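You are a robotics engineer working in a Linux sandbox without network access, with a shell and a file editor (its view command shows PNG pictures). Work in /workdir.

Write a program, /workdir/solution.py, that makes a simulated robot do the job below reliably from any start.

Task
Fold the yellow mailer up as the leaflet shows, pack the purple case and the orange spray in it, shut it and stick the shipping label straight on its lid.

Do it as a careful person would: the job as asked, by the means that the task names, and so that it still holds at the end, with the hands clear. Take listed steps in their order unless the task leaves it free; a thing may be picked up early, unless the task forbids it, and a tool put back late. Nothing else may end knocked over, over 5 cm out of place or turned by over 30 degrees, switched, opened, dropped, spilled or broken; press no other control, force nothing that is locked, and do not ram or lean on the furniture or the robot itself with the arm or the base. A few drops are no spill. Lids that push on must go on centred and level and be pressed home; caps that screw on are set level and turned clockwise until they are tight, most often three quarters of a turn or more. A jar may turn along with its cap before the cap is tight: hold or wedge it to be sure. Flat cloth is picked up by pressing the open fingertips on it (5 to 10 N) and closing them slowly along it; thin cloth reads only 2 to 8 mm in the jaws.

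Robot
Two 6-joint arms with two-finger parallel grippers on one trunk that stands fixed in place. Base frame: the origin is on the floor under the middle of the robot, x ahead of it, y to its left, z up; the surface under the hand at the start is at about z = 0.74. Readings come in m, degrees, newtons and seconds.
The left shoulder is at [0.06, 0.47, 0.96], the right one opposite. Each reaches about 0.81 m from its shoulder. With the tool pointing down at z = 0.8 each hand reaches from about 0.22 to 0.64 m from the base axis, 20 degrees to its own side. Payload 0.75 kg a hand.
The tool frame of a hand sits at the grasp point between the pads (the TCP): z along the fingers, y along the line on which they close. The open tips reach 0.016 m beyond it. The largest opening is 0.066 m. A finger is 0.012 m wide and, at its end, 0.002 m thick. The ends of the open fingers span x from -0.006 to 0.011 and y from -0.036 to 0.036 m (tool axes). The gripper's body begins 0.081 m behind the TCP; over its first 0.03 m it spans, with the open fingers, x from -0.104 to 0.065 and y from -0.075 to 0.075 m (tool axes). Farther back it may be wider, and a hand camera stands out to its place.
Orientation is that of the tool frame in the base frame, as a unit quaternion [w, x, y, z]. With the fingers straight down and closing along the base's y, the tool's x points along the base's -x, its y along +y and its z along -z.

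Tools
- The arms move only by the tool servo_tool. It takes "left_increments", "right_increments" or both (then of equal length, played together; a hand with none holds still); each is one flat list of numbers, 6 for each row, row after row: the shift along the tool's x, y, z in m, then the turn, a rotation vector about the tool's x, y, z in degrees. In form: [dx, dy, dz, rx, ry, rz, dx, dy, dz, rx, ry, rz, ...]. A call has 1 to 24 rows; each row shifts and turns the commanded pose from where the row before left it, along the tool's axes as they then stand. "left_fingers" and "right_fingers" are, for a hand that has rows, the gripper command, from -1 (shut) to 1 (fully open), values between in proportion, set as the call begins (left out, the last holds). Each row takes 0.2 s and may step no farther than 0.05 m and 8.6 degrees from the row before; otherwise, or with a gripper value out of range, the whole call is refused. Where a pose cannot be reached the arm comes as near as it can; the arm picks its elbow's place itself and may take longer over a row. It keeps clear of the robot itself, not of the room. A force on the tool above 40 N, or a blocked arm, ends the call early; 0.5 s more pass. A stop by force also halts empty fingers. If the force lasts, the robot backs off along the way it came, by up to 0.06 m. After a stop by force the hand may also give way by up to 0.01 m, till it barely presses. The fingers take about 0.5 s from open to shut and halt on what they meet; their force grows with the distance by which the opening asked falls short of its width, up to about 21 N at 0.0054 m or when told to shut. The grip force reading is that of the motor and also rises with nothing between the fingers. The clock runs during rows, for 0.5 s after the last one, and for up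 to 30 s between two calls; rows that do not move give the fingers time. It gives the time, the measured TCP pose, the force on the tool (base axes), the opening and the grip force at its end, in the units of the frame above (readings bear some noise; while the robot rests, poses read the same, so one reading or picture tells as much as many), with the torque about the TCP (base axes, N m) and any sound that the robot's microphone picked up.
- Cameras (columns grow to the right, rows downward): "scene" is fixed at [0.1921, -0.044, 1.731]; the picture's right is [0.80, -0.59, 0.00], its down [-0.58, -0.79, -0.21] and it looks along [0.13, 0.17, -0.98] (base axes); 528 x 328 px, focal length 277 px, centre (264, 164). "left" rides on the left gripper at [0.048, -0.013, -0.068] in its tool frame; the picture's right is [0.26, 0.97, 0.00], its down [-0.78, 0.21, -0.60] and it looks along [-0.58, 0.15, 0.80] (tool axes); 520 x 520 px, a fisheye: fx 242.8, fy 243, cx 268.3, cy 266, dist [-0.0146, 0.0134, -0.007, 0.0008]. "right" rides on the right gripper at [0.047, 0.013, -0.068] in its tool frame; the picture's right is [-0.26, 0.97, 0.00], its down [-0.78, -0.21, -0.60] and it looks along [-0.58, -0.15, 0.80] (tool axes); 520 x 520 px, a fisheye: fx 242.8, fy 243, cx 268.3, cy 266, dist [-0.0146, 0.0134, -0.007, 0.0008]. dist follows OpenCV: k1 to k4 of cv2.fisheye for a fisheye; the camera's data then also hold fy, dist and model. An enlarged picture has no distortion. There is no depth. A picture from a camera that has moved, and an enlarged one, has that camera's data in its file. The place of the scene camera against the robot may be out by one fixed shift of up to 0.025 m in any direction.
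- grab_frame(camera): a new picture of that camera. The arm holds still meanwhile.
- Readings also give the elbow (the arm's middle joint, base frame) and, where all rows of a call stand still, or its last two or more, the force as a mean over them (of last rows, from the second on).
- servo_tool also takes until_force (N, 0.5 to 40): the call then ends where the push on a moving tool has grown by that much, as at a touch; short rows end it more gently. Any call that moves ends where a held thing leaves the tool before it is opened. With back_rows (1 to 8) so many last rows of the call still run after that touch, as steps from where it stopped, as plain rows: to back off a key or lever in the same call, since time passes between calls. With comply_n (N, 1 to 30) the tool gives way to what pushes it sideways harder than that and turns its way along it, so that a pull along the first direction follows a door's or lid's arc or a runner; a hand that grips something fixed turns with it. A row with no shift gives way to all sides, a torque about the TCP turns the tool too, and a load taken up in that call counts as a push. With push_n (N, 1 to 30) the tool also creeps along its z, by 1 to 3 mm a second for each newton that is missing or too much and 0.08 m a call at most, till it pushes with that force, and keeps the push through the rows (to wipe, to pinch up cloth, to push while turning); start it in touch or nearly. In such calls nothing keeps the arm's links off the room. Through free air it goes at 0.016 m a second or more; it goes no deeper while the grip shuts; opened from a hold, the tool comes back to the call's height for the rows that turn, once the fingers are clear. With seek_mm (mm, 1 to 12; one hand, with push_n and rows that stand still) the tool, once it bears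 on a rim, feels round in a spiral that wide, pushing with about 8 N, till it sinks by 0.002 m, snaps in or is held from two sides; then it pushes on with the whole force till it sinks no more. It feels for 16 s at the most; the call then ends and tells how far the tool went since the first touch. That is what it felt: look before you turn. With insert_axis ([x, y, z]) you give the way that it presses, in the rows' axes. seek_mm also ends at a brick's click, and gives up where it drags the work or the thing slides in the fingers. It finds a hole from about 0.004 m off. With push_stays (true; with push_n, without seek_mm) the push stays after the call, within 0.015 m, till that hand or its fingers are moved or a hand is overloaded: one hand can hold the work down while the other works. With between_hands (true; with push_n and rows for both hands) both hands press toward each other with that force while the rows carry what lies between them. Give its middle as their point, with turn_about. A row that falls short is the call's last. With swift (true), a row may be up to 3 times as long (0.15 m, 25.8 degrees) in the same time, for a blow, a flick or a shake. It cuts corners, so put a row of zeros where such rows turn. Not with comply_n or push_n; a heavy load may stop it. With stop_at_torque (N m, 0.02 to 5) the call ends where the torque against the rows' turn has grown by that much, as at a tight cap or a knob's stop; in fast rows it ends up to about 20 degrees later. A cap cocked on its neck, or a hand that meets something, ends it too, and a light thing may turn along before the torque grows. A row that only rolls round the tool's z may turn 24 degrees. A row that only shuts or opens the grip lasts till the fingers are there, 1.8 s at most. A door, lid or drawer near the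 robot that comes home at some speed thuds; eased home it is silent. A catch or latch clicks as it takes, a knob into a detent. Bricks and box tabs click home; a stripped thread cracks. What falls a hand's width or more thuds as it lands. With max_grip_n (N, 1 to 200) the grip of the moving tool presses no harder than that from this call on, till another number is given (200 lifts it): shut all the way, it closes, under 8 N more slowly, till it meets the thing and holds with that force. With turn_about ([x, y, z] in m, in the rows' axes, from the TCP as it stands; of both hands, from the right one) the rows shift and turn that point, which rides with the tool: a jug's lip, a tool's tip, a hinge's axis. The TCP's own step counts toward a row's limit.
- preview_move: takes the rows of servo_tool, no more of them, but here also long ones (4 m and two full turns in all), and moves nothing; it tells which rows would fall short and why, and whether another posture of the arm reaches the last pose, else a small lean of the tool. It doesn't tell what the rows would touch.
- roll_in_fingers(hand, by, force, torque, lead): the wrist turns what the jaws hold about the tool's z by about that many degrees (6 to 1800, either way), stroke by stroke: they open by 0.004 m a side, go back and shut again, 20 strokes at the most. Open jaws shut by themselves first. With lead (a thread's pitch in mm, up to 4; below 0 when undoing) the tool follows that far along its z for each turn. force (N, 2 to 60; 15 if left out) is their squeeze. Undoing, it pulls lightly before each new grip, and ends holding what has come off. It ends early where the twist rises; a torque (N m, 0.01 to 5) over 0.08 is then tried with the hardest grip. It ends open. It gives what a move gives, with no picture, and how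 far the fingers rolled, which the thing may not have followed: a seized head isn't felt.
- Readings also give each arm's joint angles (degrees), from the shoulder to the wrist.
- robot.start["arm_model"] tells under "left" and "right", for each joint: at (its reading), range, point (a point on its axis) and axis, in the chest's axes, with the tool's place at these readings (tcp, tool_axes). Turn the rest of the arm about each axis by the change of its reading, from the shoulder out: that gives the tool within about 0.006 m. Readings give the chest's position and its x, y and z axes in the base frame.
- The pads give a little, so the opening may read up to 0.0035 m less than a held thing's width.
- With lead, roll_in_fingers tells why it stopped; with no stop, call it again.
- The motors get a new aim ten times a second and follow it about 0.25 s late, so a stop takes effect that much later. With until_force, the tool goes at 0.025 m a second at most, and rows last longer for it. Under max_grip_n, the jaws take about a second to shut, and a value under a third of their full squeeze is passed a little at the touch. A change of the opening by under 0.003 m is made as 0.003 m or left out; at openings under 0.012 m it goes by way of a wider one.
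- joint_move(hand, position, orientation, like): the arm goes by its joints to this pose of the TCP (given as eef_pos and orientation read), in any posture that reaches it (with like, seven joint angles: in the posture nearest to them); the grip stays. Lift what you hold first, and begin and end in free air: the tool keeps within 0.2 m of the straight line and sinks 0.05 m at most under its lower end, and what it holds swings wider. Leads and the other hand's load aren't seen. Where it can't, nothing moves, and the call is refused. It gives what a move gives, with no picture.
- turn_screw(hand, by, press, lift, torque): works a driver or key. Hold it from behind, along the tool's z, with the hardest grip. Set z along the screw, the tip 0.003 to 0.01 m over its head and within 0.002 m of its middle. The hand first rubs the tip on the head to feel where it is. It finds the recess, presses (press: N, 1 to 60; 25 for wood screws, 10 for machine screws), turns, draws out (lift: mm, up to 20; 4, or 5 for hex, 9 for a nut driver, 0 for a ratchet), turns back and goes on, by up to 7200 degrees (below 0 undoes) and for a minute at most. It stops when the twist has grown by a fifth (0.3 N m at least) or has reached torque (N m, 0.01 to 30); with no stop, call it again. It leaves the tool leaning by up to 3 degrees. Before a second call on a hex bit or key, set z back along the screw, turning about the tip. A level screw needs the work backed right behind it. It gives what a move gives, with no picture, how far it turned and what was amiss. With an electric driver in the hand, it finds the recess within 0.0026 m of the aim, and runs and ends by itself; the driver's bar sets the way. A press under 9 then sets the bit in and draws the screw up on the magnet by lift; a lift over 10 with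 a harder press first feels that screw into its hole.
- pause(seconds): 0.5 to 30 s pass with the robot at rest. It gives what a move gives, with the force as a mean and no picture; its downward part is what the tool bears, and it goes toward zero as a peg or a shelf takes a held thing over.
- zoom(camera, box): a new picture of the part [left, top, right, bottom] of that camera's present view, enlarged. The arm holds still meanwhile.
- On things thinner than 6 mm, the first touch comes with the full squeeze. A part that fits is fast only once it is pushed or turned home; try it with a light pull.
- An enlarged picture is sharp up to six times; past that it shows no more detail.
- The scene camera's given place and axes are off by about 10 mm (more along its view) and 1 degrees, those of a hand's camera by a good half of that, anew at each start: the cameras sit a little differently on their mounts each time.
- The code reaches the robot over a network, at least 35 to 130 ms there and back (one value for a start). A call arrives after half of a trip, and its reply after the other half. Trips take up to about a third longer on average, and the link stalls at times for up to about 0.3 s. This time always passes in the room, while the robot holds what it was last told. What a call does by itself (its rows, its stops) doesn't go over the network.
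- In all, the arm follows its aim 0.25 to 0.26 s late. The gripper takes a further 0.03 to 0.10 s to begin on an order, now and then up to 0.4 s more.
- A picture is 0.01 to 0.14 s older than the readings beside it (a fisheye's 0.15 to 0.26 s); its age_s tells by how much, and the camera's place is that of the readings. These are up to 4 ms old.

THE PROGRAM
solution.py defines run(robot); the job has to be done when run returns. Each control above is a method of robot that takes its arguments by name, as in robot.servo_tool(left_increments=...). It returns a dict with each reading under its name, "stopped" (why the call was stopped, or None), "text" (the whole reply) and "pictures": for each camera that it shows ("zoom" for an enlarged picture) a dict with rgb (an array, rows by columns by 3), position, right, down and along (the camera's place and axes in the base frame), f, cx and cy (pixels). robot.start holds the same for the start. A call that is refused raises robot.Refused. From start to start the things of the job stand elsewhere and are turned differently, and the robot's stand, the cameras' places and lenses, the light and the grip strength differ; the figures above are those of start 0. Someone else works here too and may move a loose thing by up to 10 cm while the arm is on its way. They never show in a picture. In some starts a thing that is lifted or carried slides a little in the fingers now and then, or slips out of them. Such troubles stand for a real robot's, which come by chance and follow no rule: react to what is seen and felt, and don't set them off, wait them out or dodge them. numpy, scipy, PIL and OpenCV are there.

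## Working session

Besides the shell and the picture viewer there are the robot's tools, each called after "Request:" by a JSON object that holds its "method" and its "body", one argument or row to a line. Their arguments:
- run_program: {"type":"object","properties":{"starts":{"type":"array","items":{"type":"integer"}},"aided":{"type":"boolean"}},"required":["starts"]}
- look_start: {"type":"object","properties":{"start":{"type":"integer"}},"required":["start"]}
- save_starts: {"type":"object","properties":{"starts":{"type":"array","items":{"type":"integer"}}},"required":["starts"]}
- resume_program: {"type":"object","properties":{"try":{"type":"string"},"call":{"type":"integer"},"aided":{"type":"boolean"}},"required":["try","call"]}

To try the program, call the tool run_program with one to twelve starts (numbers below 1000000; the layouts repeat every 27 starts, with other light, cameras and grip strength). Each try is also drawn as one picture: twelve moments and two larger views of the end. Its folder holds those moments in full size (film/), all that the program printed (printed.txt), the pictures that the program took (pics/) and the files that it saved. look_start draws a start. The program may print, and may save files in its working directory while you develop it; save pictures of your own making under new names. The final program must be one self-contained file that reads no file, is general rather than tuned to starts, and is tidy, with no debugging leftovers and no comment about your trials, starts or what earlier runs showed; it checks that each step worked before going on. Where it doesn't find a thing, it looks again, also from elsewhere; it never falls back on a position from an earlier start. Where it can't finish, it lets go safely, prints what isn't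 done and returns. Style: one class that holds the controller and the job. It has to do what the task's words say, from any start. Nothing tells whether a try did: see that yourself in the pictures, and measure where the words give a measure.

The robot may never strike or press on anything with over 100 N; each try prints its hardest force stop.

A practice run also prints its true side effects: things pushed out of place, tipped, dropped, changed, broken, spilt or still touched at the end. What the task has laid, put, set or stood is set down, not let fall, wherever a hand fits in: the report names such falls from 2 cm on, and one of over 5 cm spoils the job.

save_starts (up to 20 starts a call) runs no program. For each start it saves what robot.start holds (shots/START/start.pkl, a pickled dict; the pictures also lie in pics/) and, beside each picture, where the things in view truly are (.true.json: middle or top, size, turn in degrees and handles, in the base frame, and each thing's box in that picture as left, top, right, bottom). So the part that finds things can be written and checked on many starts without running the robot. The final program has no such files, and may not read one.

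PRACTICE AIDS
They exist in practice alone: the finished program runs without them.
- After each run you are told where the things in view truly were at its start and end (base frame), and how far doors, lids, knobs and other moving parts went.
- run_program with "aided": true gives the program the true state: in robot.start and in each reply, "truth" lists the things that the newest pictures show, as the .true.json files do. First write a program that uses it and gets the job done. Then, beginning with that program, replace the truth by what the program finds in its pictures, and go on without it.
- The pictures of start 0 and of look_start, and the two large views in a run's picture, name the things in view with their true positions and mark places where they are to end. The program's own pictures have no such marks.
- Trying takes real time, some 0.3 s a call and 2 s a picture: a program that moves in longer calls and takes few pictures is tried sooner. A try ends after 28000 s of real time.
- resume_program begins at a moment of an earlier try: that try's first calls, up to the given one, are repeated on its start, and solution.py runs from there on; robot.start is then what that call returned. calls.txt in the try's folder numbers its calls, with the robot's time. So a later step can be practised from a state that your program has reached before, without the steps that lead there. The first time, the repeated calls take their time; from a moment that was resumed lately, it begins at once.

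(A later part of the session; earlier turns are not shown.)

View /workdir/tmp/sc0.png

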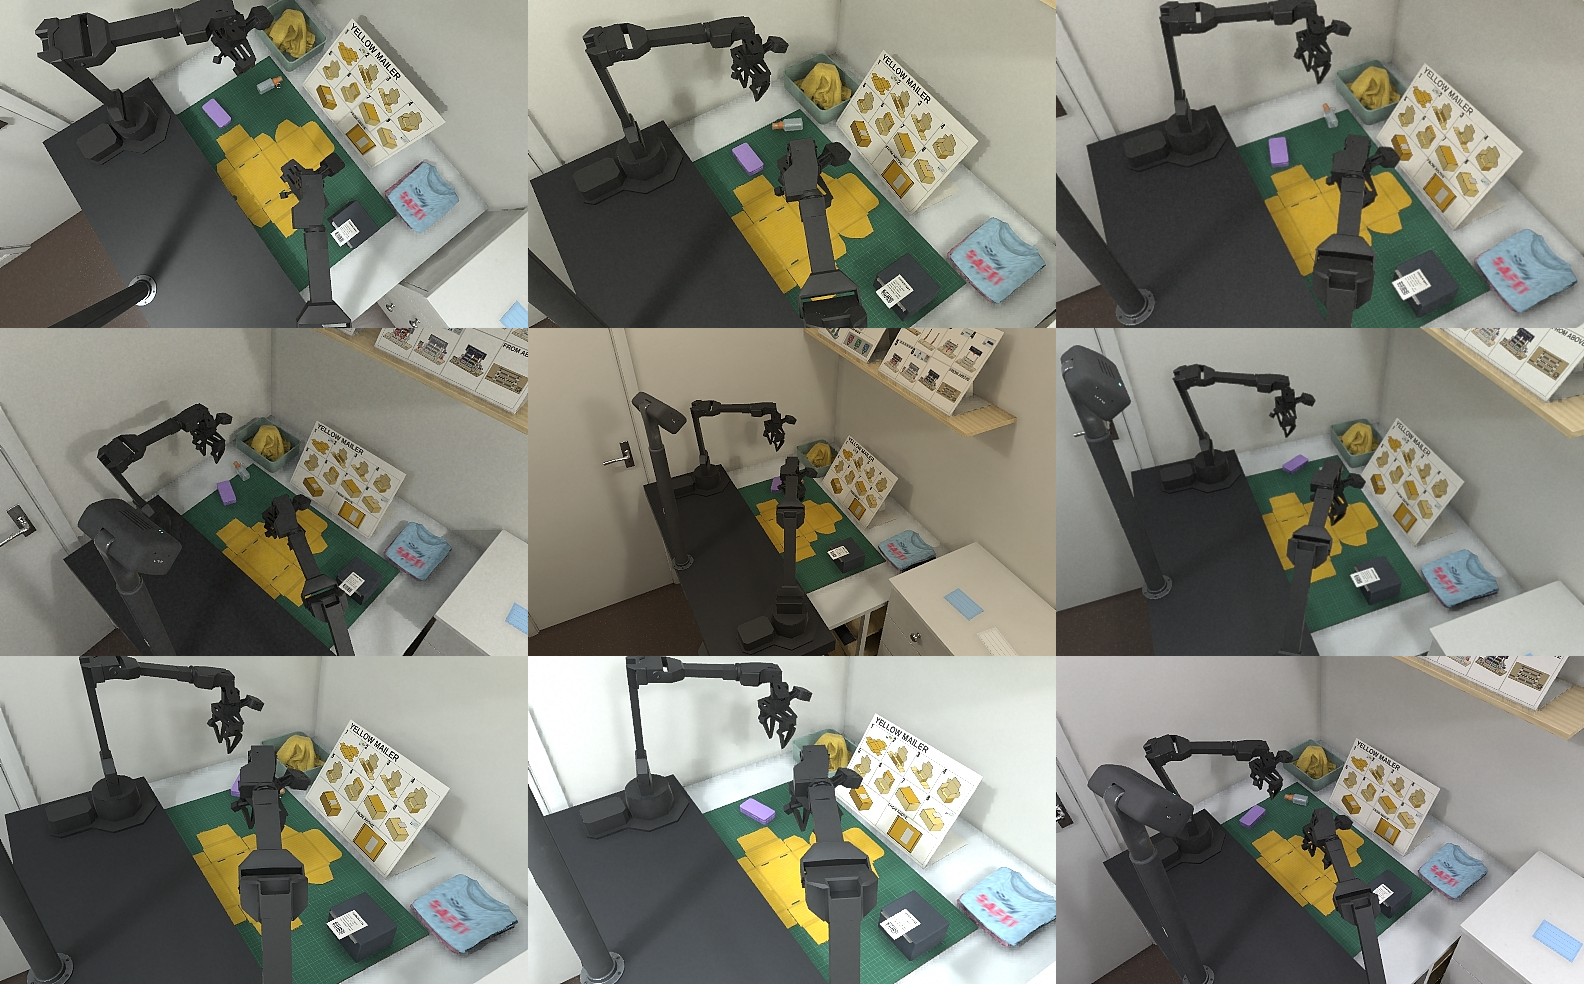

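```bash
cd /workdir; python3 -c "
import json,pickle,glob,numpy as np
A={}
for s in range(27):
    T={}
    for c in ['scene','left','right']:
        for t in json.load(open(f'shots/{s}/pics/000_{c}.true.json'))['things']: T[t['name']]=t
    m=np.array(T['yellow mailer']['centre'])
    if s>=24: print(s,{n:(t.get('centre'),t.get('yaw')) for n,t in T.items() if 'moves' not in t})
    for n,t in T.items():
        if n not in A:
            t=dict(t); t.pop('box',None)
            for k in ['centre','pivot','top']:
                if k in t: t[k]=np.round(np.array(t[k])-m,4).tolist()
            if 'handles' in t: t['handles']=np.round(np.array(t['handles'])-m,4).tolist()
            A[n]=t
for n,t in sorted(A.items()): print(t)
"
cat > solution.py <<'E'
def run(robot):
    print([m for m in dir(robot) if not m.startswith('_')])
    r=robot.zoom(camera='scene', box=[300,10,450,170])
    print(r['text'])
    print({k:v for k,v in r['pictures']['zoom'].items() if k!='rgb'}, r['pictures']['zoom']['rgb'].shape)
    r=robot.zoom(camera='right', box=[250,300,450,480])
    print({k:v for k,v in r['pictures']['zoom'].items() if k!='rgb'}, r['pictures']['zoom']['rgb'].shape)
    r=robot.servo_tool(right_increments=[0,0,-0.02,0,0,0]*3)
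    print(r['text']); print(r.keys(), r['pictures'].keys())
    print(r.get('truth'))
E
```

```text
24 {'yellow mailer': ([0.25, 0.126, 0.749], -90.0), 'purple case': ([0.359, 0.489, 0.759], 33.0), 'yellow mailer inside': (None, -90.0), 'orange spray': ([0.489, 0.398, 0.765], -96.0), 'shipping label': ([0.36, -0.186, 0.823], -90.0), 'blue mask filter': ([0.59, -0.67, 0.903], None), 'label feeder': ([0.403, -0.186, 0.785], -90.0), 'yellow t-shirt': ([0.679, 0.536, 0.777], None), 'packing board': ([0.342, 0.126, 0.744], -90.0)}
25 {'yellow mailer': ([0.35, 0.126, 0.749], -90.0), 'purple case': ([0.366, 0.393, 0.759], -88.0), 'yellow mailer inside': (None, -90.0), 'orange spray': ([0.589, 0.398, 0.765], -96.0), 'shipping label': ([0.46, -0.186, 0.823], -90.0), 'packing board': ([0.442, 0.126, 0.744], -90.0), 'label feeder': ([0.503, -0.186, 0.785], -90.0)}
26 {'yellow mailer': ([0.3, 0.076, 0.749], -90.0), 'purple case': ([0.375, 0.376, 0.759], -166.0), 'yellow mailer inside': (None, -90.0), 'orange spray': ([0.539, 0.348, 0.765], -96.0), 'shipping label': ([0.41, -0.236, 0.823], -90.0), 'packing board': ([0.392, 0.076, 0.744], -90.0)}
{'name': 'blue mask filter', 'centre': [0.34, -0.796, 0.154], 'corners': [[0.545, -0.614, 0.903], [0.555, -0.733, 0.903], [0.635, -0.726, 0.903], [0.625, -0.607, 0.903]], 'top_z': 0.903, 'own_corners': [[0.545, -0.614, 0.903], [0.555, -0.733, 0.903], [0.635, -0.726, 0.903], [0.625, -0.607, 0.903]], 'lies_open': 1.0}
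{'name': 'label feeder', 'centre': [0.153, -0.312, 0.036], 'size': [0.12, 0.118, 0.075], 'yaw': -90.0, 'tilt': 0, 'foot_top_z': [0.748, 0.823]}
{'name': 'orange spray', 'centre': [0.239, 0.272, 0.016], 'size': [0.049, 0.102, 0.034], 'yaw': -96.0, 'tilt': 0, 'foot_top_z': [0.748, 0.782]}
{'name': 'packing board', 'centre': [0.092, 0.0, -0.005], 'size': [0.78, 0.45, 0.008], 'yaw': -90.0, 'tilt': 0, 'foot_top_z': [0.74, 0.748]}
{'name': 'purple case', 'centre': [0.006, 0.3, 0.01], 'size': [0.056, 0.112, 0.022], 'yaw': -174.0, 'tilt': 0, 'foot_top_z': [0.748, 0.77]}
{'name': 'shipping label', 'centre': [0.11, -0.312, 0.074], 'size': [0.05, 0.08, 0.0], 'yaw': -90.0, 'tilt': 0, 'foot_top_z': [0.822, 0.824]}
{'name': 'yellow mailer', 'centre': [0.0, 0.0, 0.0], 'size': [0.176, 0.118, 0.003], 'yaw': -90.0, 'tilt': 0, 'foot_top_z': [0.748, 0.751]}
{'name': 'yellow mailer back wall', 'centre': [0.091, 0.0, 0.0], 'moves': 'turns', 'axis': [0.0, -1.0, 0.0], 'pivot': [0.059, 0.0, 0.0], 'now': -0.0, 'shut_open': [90.0, 0.0]}
{'name': 'yellow mailer front wall', 'centre': [-0.09, 0.0, 0.0], 'moves': 'turns', 'axis': [0.0, 1.0, 0.0], 'pivot': [-0.059, 0.0, 0.0], 'now': 0.0, 'shut_open': [90.0, 0.0]}
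{'name': 'yellow mailer inside', 'top': [0.004, 0.0, 0.002], 'size': [0.132, 0.091], 'yaw': -90.0}
{'name': 'yellow mailer left back ear', 'centre': [0.089, 0.111, 0.0], 'handles': [[0.085, 0.132, 0.0]], 'moves': 'turns', 'axis': [1.0, 0.0, 0.0], 'pivot': [0.091, 0.085, 0.0], 'now': 0.0, 'shut_open': [90.0, 0.0]}
{'name': 'yellow mailer left front ear', 'centre': [-0.089, 0.111, 0.0], 'handles': [[-0.085, 0.132, 0.0]], 'moves': 'turns', 'axis': [1.0, 0.0, 0.0], 'pivot': [-0.091, 0.085, 0.0], 'now': -0.0, 'shut_open': [90.0, 0.0]}
{'name': 'yellow mailer left inner wall', 'centre': [0.0, 0.189, 0.0], 'handles': [[0.0, 0.212, 0.0]], 'moves': 'turns', 'axis': [1.0, 0.0, 0.0], 'pivot': [0.0, 0.158, 0.0], 'now': -0.0, 'shut_open': [90.0, 0.0]}
{'name': 'yellow mailer left lid wing', 'centre': [0.18, 0.1, 0.0], 'handles': [[0.192, 0.123, 0.0]], 'moves': 'turns', 'axis': [1.0, 0.0, 0.0], 'pivot': [0.178, 0.077, 0.0], 'now': 0.0, 'shut_open': [90.0, 0.0]}
{'name': 'yellow mailer left outer wall', 'centre': [0.0, 0.12, 0.0], 'moves': 'turns', 'axis': [1.0, 0.0, 0.0], 'pivot': [0.0, 0.088, 0.0], 'now': 0.0, 'shut_open': [90.0, 0.0]}
{'name': 'yellow mailer left wall top', 'centre': [0.0, 0.155, 0.0], 'moves': 'turns', 'axis': [1.0, 0.0, 0.0], 'pivot': [0.0, 0.151, 0.0], 'now': -0.0, 'shut_open': [90.0, 0.0]}
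{'name': 'yellow mailer lid', 'centre': [0.179, 0.0, 0.0], 'moves': 'turns', 'axis': [0.0, -1.0, 0.0], 'pivot': [0.122, 0.0, 0.0], 'now': 0.0, 'shut_open': [90.0, 0.0]}
{'name': 'yellow mailer right back ear', 'centre': [0.089, -0.111, 0.0], 'handles': [[0.085, -0.132, 0.0]], 'moves': 'turns', 'axis': [-1.0, 0.0, 0.0], 'pivot': [0.091, -0.085, 0.0], 'now': 0.0, 'shut_open': [90.0, 0.0]}
{'name': 'yellow mailer right front ear', 'centre': [-0.089, -0.111, 0.0], 'handles': [[-0.085, -0.132, 0.0]], 'moves': 'turns', 'axis': [-1.0, 0.0, 0.0], 'pivot': [-0.091, -0.085, 0.0], 'now': -0.0, 'shut_open': [90.0, 0.0]}
{'name': 'yellow mailer right inner wall', 'centre': [0.0, -0.189, 0.0], 'handles': [[0.0, -0.212, 0.0]], 'moves': 'turns', 'axis': [-1.0, 0.0, 0.0], 'pivot': [0.0, -0.158, 0.0], 'now': -0.0, 'shut_open': [90.0, 0.0]}
{'name': 'yellow mailer right lid wing', 'centre': [0.18, -0.1, 0.0], 'handles': [[0.192, -0.123, 0.0]], 'moves': 'turns', 'axis': [-1.0, 0.0, 0.0], 'pivot': [0.178, -0.077, 0.0], 'now': 0.0, 'shut_open': [90.0, 0.0]}
{'name': 'yellow mailer right outer wall', 'centre': [0.0, -0.12, 0.0], 'moves': 'turns', 'axis': [-1.0, 0.0, 0.0], 'pivot': [0.0, -0.088, 0.0], 'now': 0.0, 'shut_open': [90.0, 0.0]}
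{'name': 'yellow mailer right wall top', 'centre': [0.0, -0.155, 0.0], 'moves': 'turns', 'axis': [-1.0, 0.0, 0.0], 'pivot': [0.0, -0.151, 0.0], 'now': -0.0, 'shut_open': [90.0, 0.0]}
{'name': 'yellow mailer tuck flap', 'centre': [0.265, 0.0, 0.0], 'handles': [[0.285, 0.0, 0.0]], 'moves': 'turns', 'axis': [0.0, -1.0, 0.0], 'pivot': [0.237, 0.0, 0.0], 'now': 0.0, 'shut_open': [90.0, 0.0]}
{'name': 'yellow t-shirt', 'centre': [0.429, 0.41, 0.028], 'corners': [[0.591, 0.596, 0.747], [0.679, 0.426, 0.749], [0.763, 0.475, 0.764], [0.691, 0.628, 0.748]], 'top_z': 0.861, 'own_corners': [[0.613, 0.537, 0.745], [0.673, 0.539, 0.746], [0.714, 0.44, 0.745], [0.624, 0.613, 0.75]], 'lies_open': 0.19, 'neck': [0.763, 0.534, 0.753]}
```

Request:
{"method": "run_program", "body": {
  "starts": [0],
  "aided": true
}}

```text
start 0: the program ran to its end; ended at 2 s after 3 calls; force stops 0; side effects: none; picture: runs/003_start0/film.png
truly, at the start (base frame, m): yellow mailer middle [0.3, 0.076, 0.749], turned -90.0 degrees; purple case middle [0.306, 0.376, 0.759], turned -174.0 degrees; yellow mailer inside top [0.304, 0.076, 0.751], turned -90.0 degrees; orange spray middle [0.539, 0.348, 0.765], turned -96.0 degrees; shipping label middle [0.41, -0.236, 0.823], turned -90.0 degrees; yellow mailer right back ear middle [0.389, -0.035, 0.749], turned to 0.0 degrees (shut 90.0, open 0.0); yellow mailer right outer wall middle [0.3, -0.044, 0.749], turned to 0.0 degrees (shut 90.0, open 0.0); yellow mailer right wall top middle [0.3, -0.079, 0.749], turned to -0.0 degrees (shut 90.0, open 0.0); yellow mailer right inner wall middle [0.3, -0.113, 0.749], turned to -0.0 degrees (shut 90.0, open 0.0); yellow mailer back wall middle [0.391, 0.076, 0.749], turned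 to -0.0 degrees (shut 90.0, open 0.0); packing board middle [0.392, 0.076, 0.744], turned -90.0 degrees; yellow mailer right lid wing middle [0.48, -0.024, 0.749], turned to 0.0 degrees (shut 90.0, open 0.0); yellow mailer right front ear middle [0.211, -0.035, 0.749], turned to -0.0 degrees (shut 90.0, open 0.0); yellow mailer lid middle [0.479, 0.076, 0.749], turned to 0.0 degrees (shut 90.0, open 0.0); yellow mailer front wall middle [0.21, 0.076, 0.749], turned to 0.0 degrees (shut 90.0, open 0.0); label feeder middle [0.453, -0.236, 0.785], turned -90.0 degrees
truly, at the end (base frame, m): yellow mailer middle [0.3, 0.076, 0.749], turned -90.0 degrees; purple case middle [0.306, 0.376, 0.759], turned -174.0 degrees; yellow mailer inside top [0.304, 0.076, 0.751], turned -90.0 degrees; orange spray middle [0.539, 0.348, 0.765], turned -96.0 degrees; shipping label middle [0.41, -0.236, 0.823], turned -90.0 degrees; yellow mailer right back ear middle [0.389, -0.035, 0.749], turned to 0.0 degrees (shut 90.0, open 0.0); yellow mailer right outer wall middle [0.3, -0.044, 0.749], turned to 0.0 degrees (shut 90.0, open 0.0); yellow mailer right wall top middle [0.3, -0.079, 0.749], turned to -0.0 degrees (shut 90.0, open 0.0); yellow mailer right inner wall middle [0.3, -0.113, 0.749], turned to -0.0 degrees (shut 90.0, open 0.0); yellow mailer back wall middle [0.391, 0.076, 0.749], turned to -0.0 degrees (shut 90.0, open 0.0); yellow mailer right lid wing middle [0.48, -0.024, 0.749], turned to 0.0 degrees (shut 90.0, open 0.0); packing board middle [0.392, 0.076, 0.744], turned -90.0 degrees; yellow mailer right front ear middle [0.211, -0.035, 0.749], turned to -0.0 degrees (shut 90.0, open 0.0); yellow mailer lid middle [0.479, 0.076, 0.749], turned to 0.0 degrees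 (shut 90.0, open 0.0); label feeder middle [0.453, -0.236, 0.785], turned -90.0 degrees; yellow mailer front wall middle [0.21, 0.076, 0.749], turned to 0.0 degrees (shut 90.0, open 0.0)
truly, parts that move: yellow mailer right back ear turns from 90 (shut) to 0 (open) degrees: 0 at the start, 0 to 0 on the way, 0 at the end; yellow mailer right outer wall turns from 90 (shut) to 0 (open) degrees: 0 at the start, 0 to 0 on the way, 0 at the end; yellow mailer right wall top turns from 90 (shut) to 0 (open) degrees: -0 at the start, -0 to -0 on the way, -0 at the end; yellow mailer right inner wall turns from 90 (shut) to 0 (open) degrees: -0 at the start, -0 to -0 on the way, -0 at the end; yellow mailer back wall turns from 90 (shut) to 0 (open) degrees: -0 at the start, -0 to -0 on the way, -0 at the end; yellow mailer right lid wing turns from 90 (shut) to 0 (open) degrees: 0 at the start, 0 to 0 on the way, 0 at the end; yellow mailer right front ear turns from 90 (shut) to 0 (open) degrees: -0 at the start, -0 to -0 on the way, -0 at the end; yellow mailer lid turns from 90 (shut) to 0 (open) degrees: 0 at the start, 0 to 0 on the way, 0 at the end
ellow mailer inside', 'top': [0.304, 0.076, 0.751], 'size': [0.132, 0.091], 'yaw': -90.0}, {'name': 'orange spray', 'centre': [0.539, 0.348, 0.765], 'size': [0.049, 0.102, 0.034], 'yaw': -96.0, 'tilt': 0, 'foot_top_z': [0.748, 0.782]}, {'name': 'shipping label', 'centre': [0.41, -0.236, 0.823], 'size': [0.05, 0.08, 0.0], 'yaw': -90.0, 'tilt': 0, 'foot_top_z': [0.822, 0.824]}, {'name': 'yellow mailer right back ear', 'centre': [0.389, -0.035, 0.749], 'handles': [[0.385, -0.056, 0.749]], 'moves': 'turns', 'axis': [-1.0, 0.0, 0.0], 'pivot': [0.391, -0.009, 0.749], 'now': 0.0, 'shut_open': [90.0, 0.0]}, {'name': 'yellow mailer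 right outer wall', 'centre': [0.3, -0.044, 0.749], 'moves': 'turns', 'axis': [-1.0, 0.0, 0.0], 'pivot': [0.3, -0.012, 0.749], 'now': 0.0, 'shut_open': [90.0, 0.0]}, {'name': 'yellow mailer right wall top', 'centre': [0.3, -0.079, 0.749], 'moves': 'turns', 'axis': [-1.0, 0.0, 0.0], 'pivot': [0.3, -0.075, 0.749], 'now': -0.0, 'shut_open': [90.0, 0.0]}, {'name': 'yellow mailer right inner wall', 'centre': [0.3, -0.113, 0.749], 'handles': [[0.3, -0.136, 0.749]], 'moves': 'turns', 'axis': [-1.0, 0.0, 0.0], 'pivot': [0.3, -0.082, 0.749], 'now': -0.0, 'shut_open': [90.0, 0.0]}, {'name': 'yellow mailer back wall', 'centre': [0.391, 0.076, 0.749], 'moves': 'turns', 'axis': [0.0, -1.0, 0.0], 'pivot': [0.359, 0.076, 0.749], 'now': -0.0, 'shut_open': [90.0, 0.0]}, {'name': 'yellow mailer right lid wing', 'centre': [0.48, -0.024, 0.749], 'handles': [[0.492, -0.047, 0.749]], 'moves': 'turns', 'axis': [-1.0, 0.0, 0.0], 'pivot': [0.478, -0.001, 0.749], 'now': 0.0, 'shut_open': [90.0, 0.0]}, {'name': 'packing board', 'centre': [0.392, 0.076, 0.744], 'size': [0.78, 0.45, 0.008], 'yaw': -90.0, 'tilt': 0, 'foot_top_z': [0.74, 0.748]}, {'name': 'yellow mailer right front ear', 'centre': [0.211, -0.035, 0.749], 'handles': [[0.215, -0.056, 0.749]], 'moves': 'turns', 'axis': [-1.0, 0.0, 0.0], 'pivot': [0.209, -0.009, 0.749], 'now': -0.0, 'shut_open': [90.0, 0.0]}, {'name': 'yellow mailer lid', 'centre': [0.479, 0.076, 0.749], 'moves': 'turns', 'axis': [0.0, -1.0, 0.0], 'pivot': [0.422, 0.076, 0.749], 'now': 0.0, 'shut_open': [90.0, 0.0]}, {'name': 'label feeder', 'centre': [0.453, -0.236, 0.785], 'size': [0.12, 0.118, 0.075], 'yaw': -90.0, 'tilt': 0, 'foot_top_z': [0.748, 0.823]}, {'name': 'yellow mailer front wall', 'centre': [0.21, 0.076, 0.749], 'moves': 'turns', 'axis': [0.0, 1.0, 0.0], 'pivot':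 [0.241, 0.076, 0.749], 'now': 0.0, 'shut_open': [90.0, 0.0]}]
```

```bash
cd /workdir; ls -R runs/003_start0; cat runs/003_start0/calls.txt; cut -c1-600 runs/003_start0/printed.txt | head -50
```

```text
runs/003_start0:
calls.txt
film
film.png
pics
printed.txt
solution.py

runs/003_start0/film:
00_0s.png
01_0s.png
02_0s.png
03_0s.png
04_0s.png
05_0s.png
06_2s.png
07_2s.png
08_2s.png
09_2s.png
10_2s.png
11_2s.png

runs/003_start0/pics:
000_left.json
000_left.png
000_right.json
000_right.png
000_scene.json
000_scene.png
001_zoom.json
001_zoom.png
002_zoom.json
002_zoom.png
1 0.1 s zoom
2 0.2 s zoom
3 1.6 s servo_tool
['Refused', 'start']
2.05 times; it has an f, cx and cy of its own
{'position': array([ 0.1921, -0.044 ,  1.731 ]), 'right': array([ 0.8038, -0.595 ,  0.    ]), 'down': array([-0.5815, -0.7856, -0.2113]), 'along': array([ 0.1257,  0.1698, -0.9774]), 'f': 568.3, 'cx': 36.5, 'cy': 315.7, 'age_s': 0.08} (328, 528, 3)
{'position': array([ 0.3018, -0.0313,  1.027 ]), 'right': array([ 0.2558,  0.9667, -0.0121]), 'down': array([ 0.7798, -0.1989,  0.5935]), 'along': array([ 0.5714, -0.1612, -0.8047]), 'f': 231.2, 'cx': 24.1, 'cy': 24.1, 'age_s': 0.203} (520, 520, 3)
clock: 1.6
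left_eef_pos: [0.3953, 0.3464, 1.0581]
left_orientation: [-0.005, 0.001, 1.0, 0.003]
left_ft_force: [2.3, -0.5, 2.2]
left_wrist_torque: [0.0, 0.12, -0.01]
left_opening: 0.066
left_grip_force: 0.0
left_joint angles: [20.3, 0.1, 0.0, 90.3, -0.2, 90.3, 20.2]
left_elbow: [0.1159, 0.449, 1.2599]
right_eef_pos: [0.3503, -0.0452, 1.02]
right_orientation: [-0.002, 0.0, 1.0, -0.003]
right_ft_force: [-11.5, -15.8, -8.7]
right_wrist_torque: [0.28, -0.19, 0.0]
right_opening: 0.066
right_grip_force: 0.1
right_joint angles: [55.7, 34.7, 0.0, 46.3, 0.0, 99.4, 55.7]
right_elbow: [0.1841, -0.2892, 1.1731]
right joints allow a turn about the tool's z of: [120.0, -230.0]
chest position: [0.0, -0.0, 0.96]
chest axes: [[1.0, 0.0, 0.0], [0.0, 1.0, 0.0], [0.0, 0.0, 1.0]]
dict_keys(['stopped', 'text', 'clock', 'left_eef_pos', 'left_orientation', 'left_ft_force', 'left_wrist_torque', 'left_opening', 'left_grip_force', 'left_joint angles', 'left_elbow', 'right_eef_pos', 'right_orientation', 'right_ft_force', 'right_wrist_torque', 'right_opening', 'right_grip_force', 'right_joint angles', 'right_elbow', "right joints allow a turn about the tool's z of", 'chest position', 'chest axes', 'truth', 'pictures']) dict_keys([])
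[{'name': 'yellow mailer', 'centre': [0.3, 0.076, 0.749], 'size': [0.176, 0.118, 0.003], 'yaw': -90.0, 'tilt': 0, 'foot_top_z': [0.748, 0.751]}, {'name': 'purple case', 'centre': [0.306, 0.376, 0.759], 'size': [0.056, 0.112, 0.022], 'yaw': -174.0, 'tilt': 0, 'foot_top_z': [0.748, 0.77]}, {'name': 'yellow mailer inside', 'top': [0.304, 0.076, 0.751], 'size': [0.132, 0.091], 'yaw': -90.0}, {'name': 'orange spray', 'centre': [0.539, 0.348, 0.765], 'size': [0.049, 0.102, 0.034], 'yaw': -96.0, 'tilt': 0, 'foot_top_z': [0.748, 0.782]}, {'name': 'shipping label', 'centre': [0.41, -0.236, 0.823], 'siz
```

```bash
cd /workdir; cat > solution.py <<'E'
def run(robot):
    robot.servo_tool(right_increments=[0,-0.04,-0.01,0,0,0]*8)
    for b in ([330,45,410,95],[370,70,450,120],[320,85,400,135],[350,100,430,150],[330,130,410,180],[350,150,430,200]):
        r=robot.zoom(camera='scene', box=b)
    r=robot.zoom(camera='scene', box=[310,40,470,220])
    r=robot.zoom(camera='scene', box=[170,140,380,290])
    r=robot.zoom(camera='scene', box=[330,230,440,320])
E
```

```text
(no output)
```

Request:
{"method": "run_program", "body": {
  "starts": [1]
}}

```text
start 1: the program ran to its end; ended at 3 s after 10 calls; force stops 0; side effects: none; picture: runs/004_start1/film.png
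truly, at the start (base frame, m): yellow mailer middle [0.3, 0.076, 0.749], turned -90.0 degrees; purple case middle [0.345, 0.369, 0.759], turned 180.0 degrees; yellow mailer inside top [0.304, 0.076, 0.751], turned -90.0 degrees; orange spray middle [0.531, 0.421, 0.765], turned 62.0 degrees; shipping label middle [0.41, -0.236, 0.823], turned -90.0 degrees; yellow mailer right outer wall middle [0.3, -0.044, 0.749], turned to 0.0 degrees (shut 90.0, open 0.0); yellow mailer right wall top middle [0.3, -0.079, 0.749], turned to -0.0 degrees (shut 90.0, open 0.0); yellow mailer right front ear middle [0.211, -0.035, 0.749], turned to -0.0 degrees (shut 90.0, open 0.0); yellow mailer right back ear middle [0.389, -0.035, 0.749], turned to 0.0 degrees (shut 90.0, open 0.0); yellow mailer right inner wall middle [0.3, -0.113, 0.749], turned to -0.0 degrees (shut 90.0, open 0.0); yellow mailer front wall middle [0.21, 0.076, 0.749], turned to 0.0 degrees (shut 90.0, open 0.0); yellow mailer left inner wall middle [0.3, 0.265, 0.749], turned to -0.0 degrees (shut 90.0, open 0.0); yellow mailer back wall middle [0.391, 0.076, 0.749], turned to -0.0 degrees (shut 90.0, open 0.0); packing board middle [0.392, 0.076, 0.744], turned -90.0 degrees; yellow mailer left wall top middle [0.3, 0.231, 0.749], turned to -0.0 degrees (shut 90.0, open 0.0); yellow mailer left back ear middle [0.389, 0.187, 0.749], turned to 0.0 degrees (shut 90.0, open 0.0)
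truly, at the end (base frame, m): yellow mailer middle [0.3, 0.076, 0.749], turned -90.0 degrees; purple case middle [0.345, 0.369, 0.759], turned 180.0 degrees; yellow mailer inside top [0.304, 0.076, 0.751], turned -90.0 degrees; orange spray middle [0.531, 0.421, 0.765], turned 62.0 degrees; shipping label middle [0.41, -0.236, 0.823], turned -90.0 degrees; yellow mailer left inner wall middle [0.3, 0.265, 0.749], turned to -0.0 degrees (shut 90.0, open 0.0); yellow mailer left wall top middle [0.3, 0.231, 0.749], turned to -0.0 degrees (shut 90.0, open 0.0); yellow mailer left back ear middle [0.389, 0.187, 0.749], turned to 0.0 degrees (shut 90.0, open 0.0); yellow mailer left outer wall middle [0.3, 0.196, 0.749], turned to 0.0 degrees (shut 90.0, open 0.0); yellow mailer left lid wing middle [0.48, 0.176, 0.749], turned to 0.0 degrees (shut 90.0, open 0.0); label feeder middle [0.453, -0.236, 0.785], turned -90.0 degrees; yellow mailer left front ear middle [0.211, 0.187, 0.749], turned to -0.0 degrees (shut 90.0, open 0.0); yellow mailer back wall middle [0.391, 0.076, 0.749], turned to -0.0 degrees (shut 90.0, open 0.0); packing board middle [0.392, 0.076, 0.744], turned -90.0 degrees; yellow mailer lid middle [0.479, 0.076, 0.749], turned to 0.0 degrees (shut 90.0, open 0.0); yellow t-shirt middle [0.729, 0.486, 0.777], its own corners (two of the hem, then the upper outer ends) [[0.663, 0.487, 0.745], [0.723, 0.489, 0.746], [0.764, 0.39, 0.745], [0.674, 0.563, 0.75]], the middle of its top edge [0.813, 0.484, 0.753], 19% lying open
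truly, parts that move: yellow mailer right outer wall turns from 90 (shut) to 0 (open) degrees: 0 at the start, 0 to 0 on the way, 0 at the end; yellow mailer right wall top turns from 90 (shut) to 0 (open) degrees: -0 at the start, -0 to -0 on the way, -0 at the end; yellow mailer right front ear turns from 90 (shut) to 0 (open) degrees: -0 at the start, -0 to -0 on the way, -0 at the end; yellow mailer right back ear turns from 90 (shut) to 0 (open) degrees: 0 at the start, 0 to 0 on the way, 0 at the end; yellow mailer right inner wall turns from 90 (shut) to 0 (open) degrees: -0 at the start, -0 to -0 on the way, -0 at the end; yellow mailer front wall turns from 90 (shut) to 0 (open) degrees: 0 at the start, 0 to 0 on the way, 0 at the end; yellow mailer left inner wall turns from 90 (shut) to 0 (open) degrees: -0 at the start, -0 to -0 on the way, -0 at the end; yellow mailer back wall turns from 90 (shut) to 0 (open) degrees: -0 at the start, -0 to -0 on the way, -0 at the end
```

```bash
cd /workdir; ls runs/004_start1/pics; cat > tools.py <<'E'
from PIL import Image
import sys,glob
def montage(files,out,cols=3,scale=1.0):
    ims=[Image.open(f).convert('RGB') for f in files]
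    w=int(max(i.width for i in ims)*scale); h=int(max(i.height for i in ims)*scale)
    rows=(len(ims)+cols-1)//cols
    W=Image.new('RGB',(w*cols,h*rows))
    for k,i in enumerate(ims):
        W.paste(i.resize((int(i.width*scale),int(i.height*scale)),Image.LANCZOS),((k%cols)*w,(k//cols)*h))
    W.save(out)
if __name__=='__main__':
    montage(sys.argv[4:],sys.argv[1],int(sys.argv[2]),float(sys.argv[3]))
E
python3 tools.py tmp/a.png 3 1 runs/004_start1/pics/*zoom.png
```

```text
000_left.json
000_left.png
000_right.json
000_right.png
000_scene.json
000_scene.png
002_zoom.json
002_zoom.png
003_zoom.json
003_zoom.png
004_zoom.json
004_zoom.png
005_zoom.json
005_zoom.png
006_zoom.json
006_zoom.png
007_zoom.json
007_zoom.png
008_zoom.json
008_zoom.png
009_zoom.json
009_zoom.png
010_zoom.json
010_zoom.png
```

View /workdir/tmp/a.png

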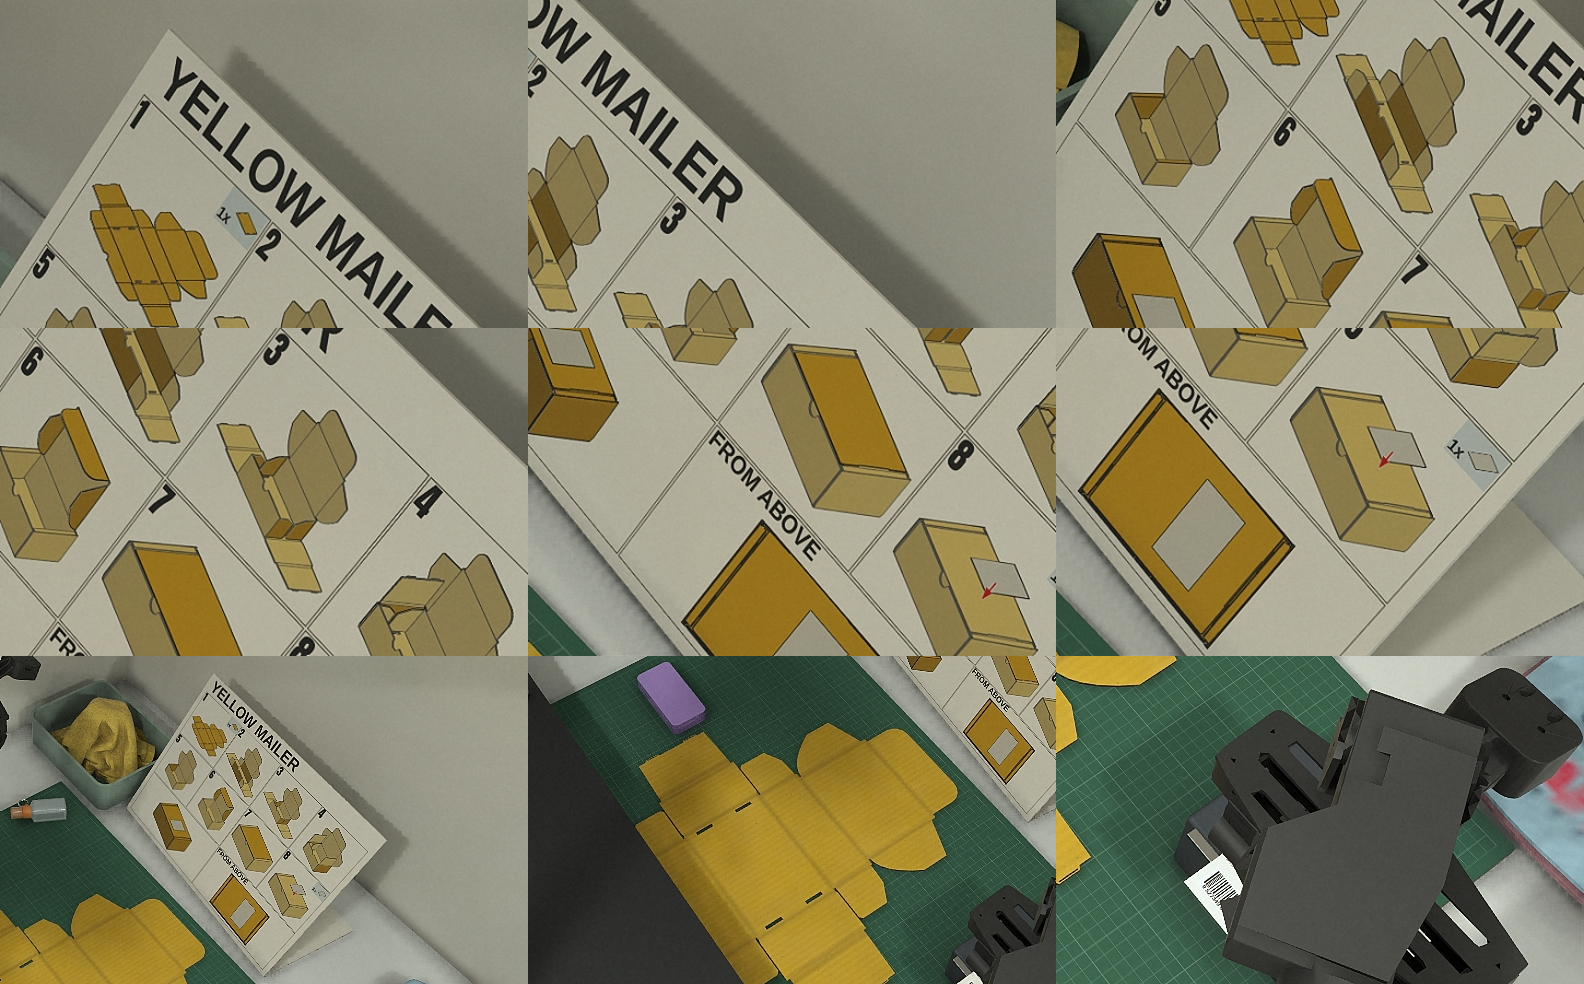

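```bash
cd /workdir; cat > solution.py <<'E'
import numpy as np
def run(robot):
    robot.servo_tool(right_increments=[0,-0.04,-0.02,0,0,0]*8)
    r=robot.zoom(camera='scene', box=[200,0,528,328])
    for y in range(0,200,45):
        for x in range(290,528,80):
            robot.zoom(camera='scene', box=[x,y,min(528,x+88),y+54])
E
python3 tools.py tmp/a.png 2 1 shots/9/pics/000_scene.png shots/11/pics/000_scene.png shots/17/pics/000_scene.png shots/24/pics/000_scene.png
```

```text
(no output)
```

View /workdir/tmp/a.png

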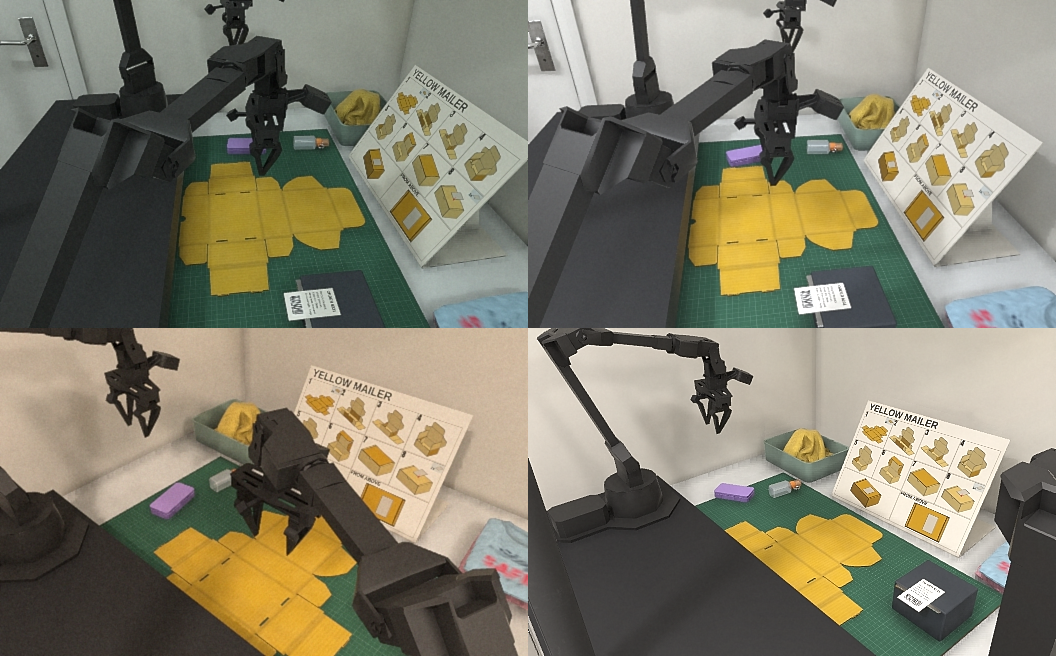

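```bash
cd /workdir; cat > solution.py <<'E'
import numpy as np
def run(robot):
    for (x,y) in [(320,72),(390,85),(312,112),(385,128),(305,150),(365,168)]:
        robot.zoom(camera='scene', box=[x,y,x+96,y+59])
    robot.zoom(camera='scene', box=[350,225,470,300])
    robot.zoom(camera='scene', box=[180,135,290,195])
    robot.zoom(camera='scene', box=[170,170,370,310])
E
```

```text
(no output)
```

Request:
{"method": "run_program", "body": {
  "starts": [24]
}}

```text
start 24: the program ran to its end; ended at 1 s after 9 calls; force stops 0; side effects: none; picture: runs/005_start24/film.png
truly, at the start (base frame, m): yellow mailer middle [0.25, 0.126, 0.749], turned -90.0 degrees; purple case middle [0.359, 0.489, 0.759], turned 33.0 degrees; yellow mailer inside top [0.254, 0.126, 0.751], turned -90.0 degrees; orange spray middle [0.489, 0.398, 0.765], turned -96.0 degrees; shipping label middle [0.36, -0.186, 0.823], turned -90.0 degrees; yellow mailer left inner wall middle [0.25, 0.315, 0.749], turned to -0.0 degrees (shut 90.0, open 0.0); blue mask filter middle [0.59, -0.67, 0.903], its own corners [[0.545, -0.614, 0.903], [0.555, -0.733, 0.903], [0.635, -0.726, 0.903], [0.625, -0.607, 0.903]], 100% lying open; yellow mailer left wall top middle [0.25, 0.281, 0.749], turned to -0.0 degrees (shut 90.0, open 0.0); yellow mailer left outer wall middle [0.25, 0.246, 0.749], turned to 0.0 degrees (shut 90.0, open 0.0); yellow mailer left back ear middle [0.339, 0.237, 0.749], turned to 0.0 degrees (shut 90.0, open 0.0); yellow mailer left lid wing middle [0.43, 0.226, 0.749], turned to 0.0 degrees (shut 90.0, open 0.0); yellow mailer left front ear middle [0.161, 0.237, 0.749], turned to -0.0 degrees (shut 90.0, open 0.0); label feeder middle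 [0.403, -0.186, 0.785], turned -90.0 degrees; yellow mailer back wall middle [0.341, 0.126, 0.749], turned to -0.0 degrees (shut 90.0, open 0.0); yellow t-shirt middle [0.679, 0.536, 0.777], its own corners (two of the hem, then the upper outer ends) [[0.613, 0.537, 0.745], [0.673, 0.539, 0.746], [0.714, 0.44, 0.745], [0.624, 0.613, 0.75]], the middle of its top edge [0.763, 0.534, 0.753], 19% lying open; packing board middle [0.342, 0.126, 0.744], turned -90.0 degrees
truly, at the end (base frame, m): yellow mailer middle [0.25, 0.126, 0.749], turned -90.0 degrees; purple case middle [0.359, 0.489, 0.759], turned 33.0 degrees; yellow mailer inside top [0.254, 0.126, 0.751], turned -90.0 degrees; orange spray middle [0.489, 0.398, 0.765], turned -96.0 degrees; shipping label middle [0.36, -0.186, 0.823], turned -90.0 degrees; yellow mailer left inner wall middle [0.25, 0.315, 0.749], turned to -0.0 degrees (shut 90.0, open 0.0); blue mask filter middle [0.59, -0.67, 0.903], its own corners [[0.545, -0.614, 0.903], [0.555, -0.733, 0.903], [0.635, -0.726, 0.903], [0.625, -0.607, 0.903]], 100% lying open; yellow mailer left wall top middle [0.25, 0.281, 0.749], turned to -0.0 degrees (shut 90.0, open 0.0); yellow mailer left outer wall middle [0.25, 0.246, 0.749], turned to 0.0 degrees (shut 90.0, open 0.0); yellow mailer left back ear middle [0.339, 0.237, 0.749], turned to 0.0 degrees (shut 90.0, open 0.0); yellow mailer left lid wing middle [0.43, 0.226, 0.749], turned to 0.0 degrees (shut 90.0, open 0.0); yellow mailer left front ear middle [0.161, 0.237, 0.749], turned to -0.0 degrees (shut 90.0, open 0.0); label feeder middle [0.403, -0.186, 0.785], turned -90.0 degrees; yellow mailer back wall middle [0.341, 0.126, 0.749], turned to -0.0 degrees (shut 90.0, open 0.0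); yellow t-shirt middle [0.679, 0.536, 0.777], its own corners (two of the hem, then the upper outer ends) [[0.613, 0.537, 0.745], [0.673, 0.539, 0.746], [0.714, 0.44, 0.745], [0.624, 0.613, 0.75]], the middle of its top edge [0.763, 0.534, 0.753], 19% lying open; packing board middle [0.342, 0.126, 0.744], turned -90.0 degrees
truly, parts that move: yellow mailer left inner wall turns from 90 (shut) to 0 (open) degrees: -0 at the start, -0 to -0 on the way, -0 at the end; yellow mailer left wall top turns from 90 (shut) to 0 (open) degrees: -0 at the start, -0 to -0 on the way, -0 at the end; yellow mailer left outer wall turns from 90 (shut) to 0 (open) degrees: 0 at the start, 0 to 0 on the way, 0 at the end; yellow mailer left back ear turns from 90 (shut) to 0 (open) degrees: 0 at the start, 0 to 0 on the way, 0 at the end; yellow mailer left lid wing turns from 90 (shut) to 0 (open) degrees: 0 at the start, 0 to 0 on the way, 0 at the end; yellow mailer left front ear turns from 90 (shut) to 0 (open) degrees: -0 at the start, -0 to -0 on the way, -0 at the end; yellow mailer back wall turns from 90 (shut) to 0 (open) degrees: -0 at the start, -0 to -0 on the way, -0 at the end
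```

```bash
cd /workdir; python3 tools.py tmp/a.png 2 1.5 runs/*start24/pics/00[1-6]*zoom.png;  python3 tools.py tmp/b.png 2 1.5 runs/*start24/pics/00[7-9]*zoom.png
```

```text
(no output)
```

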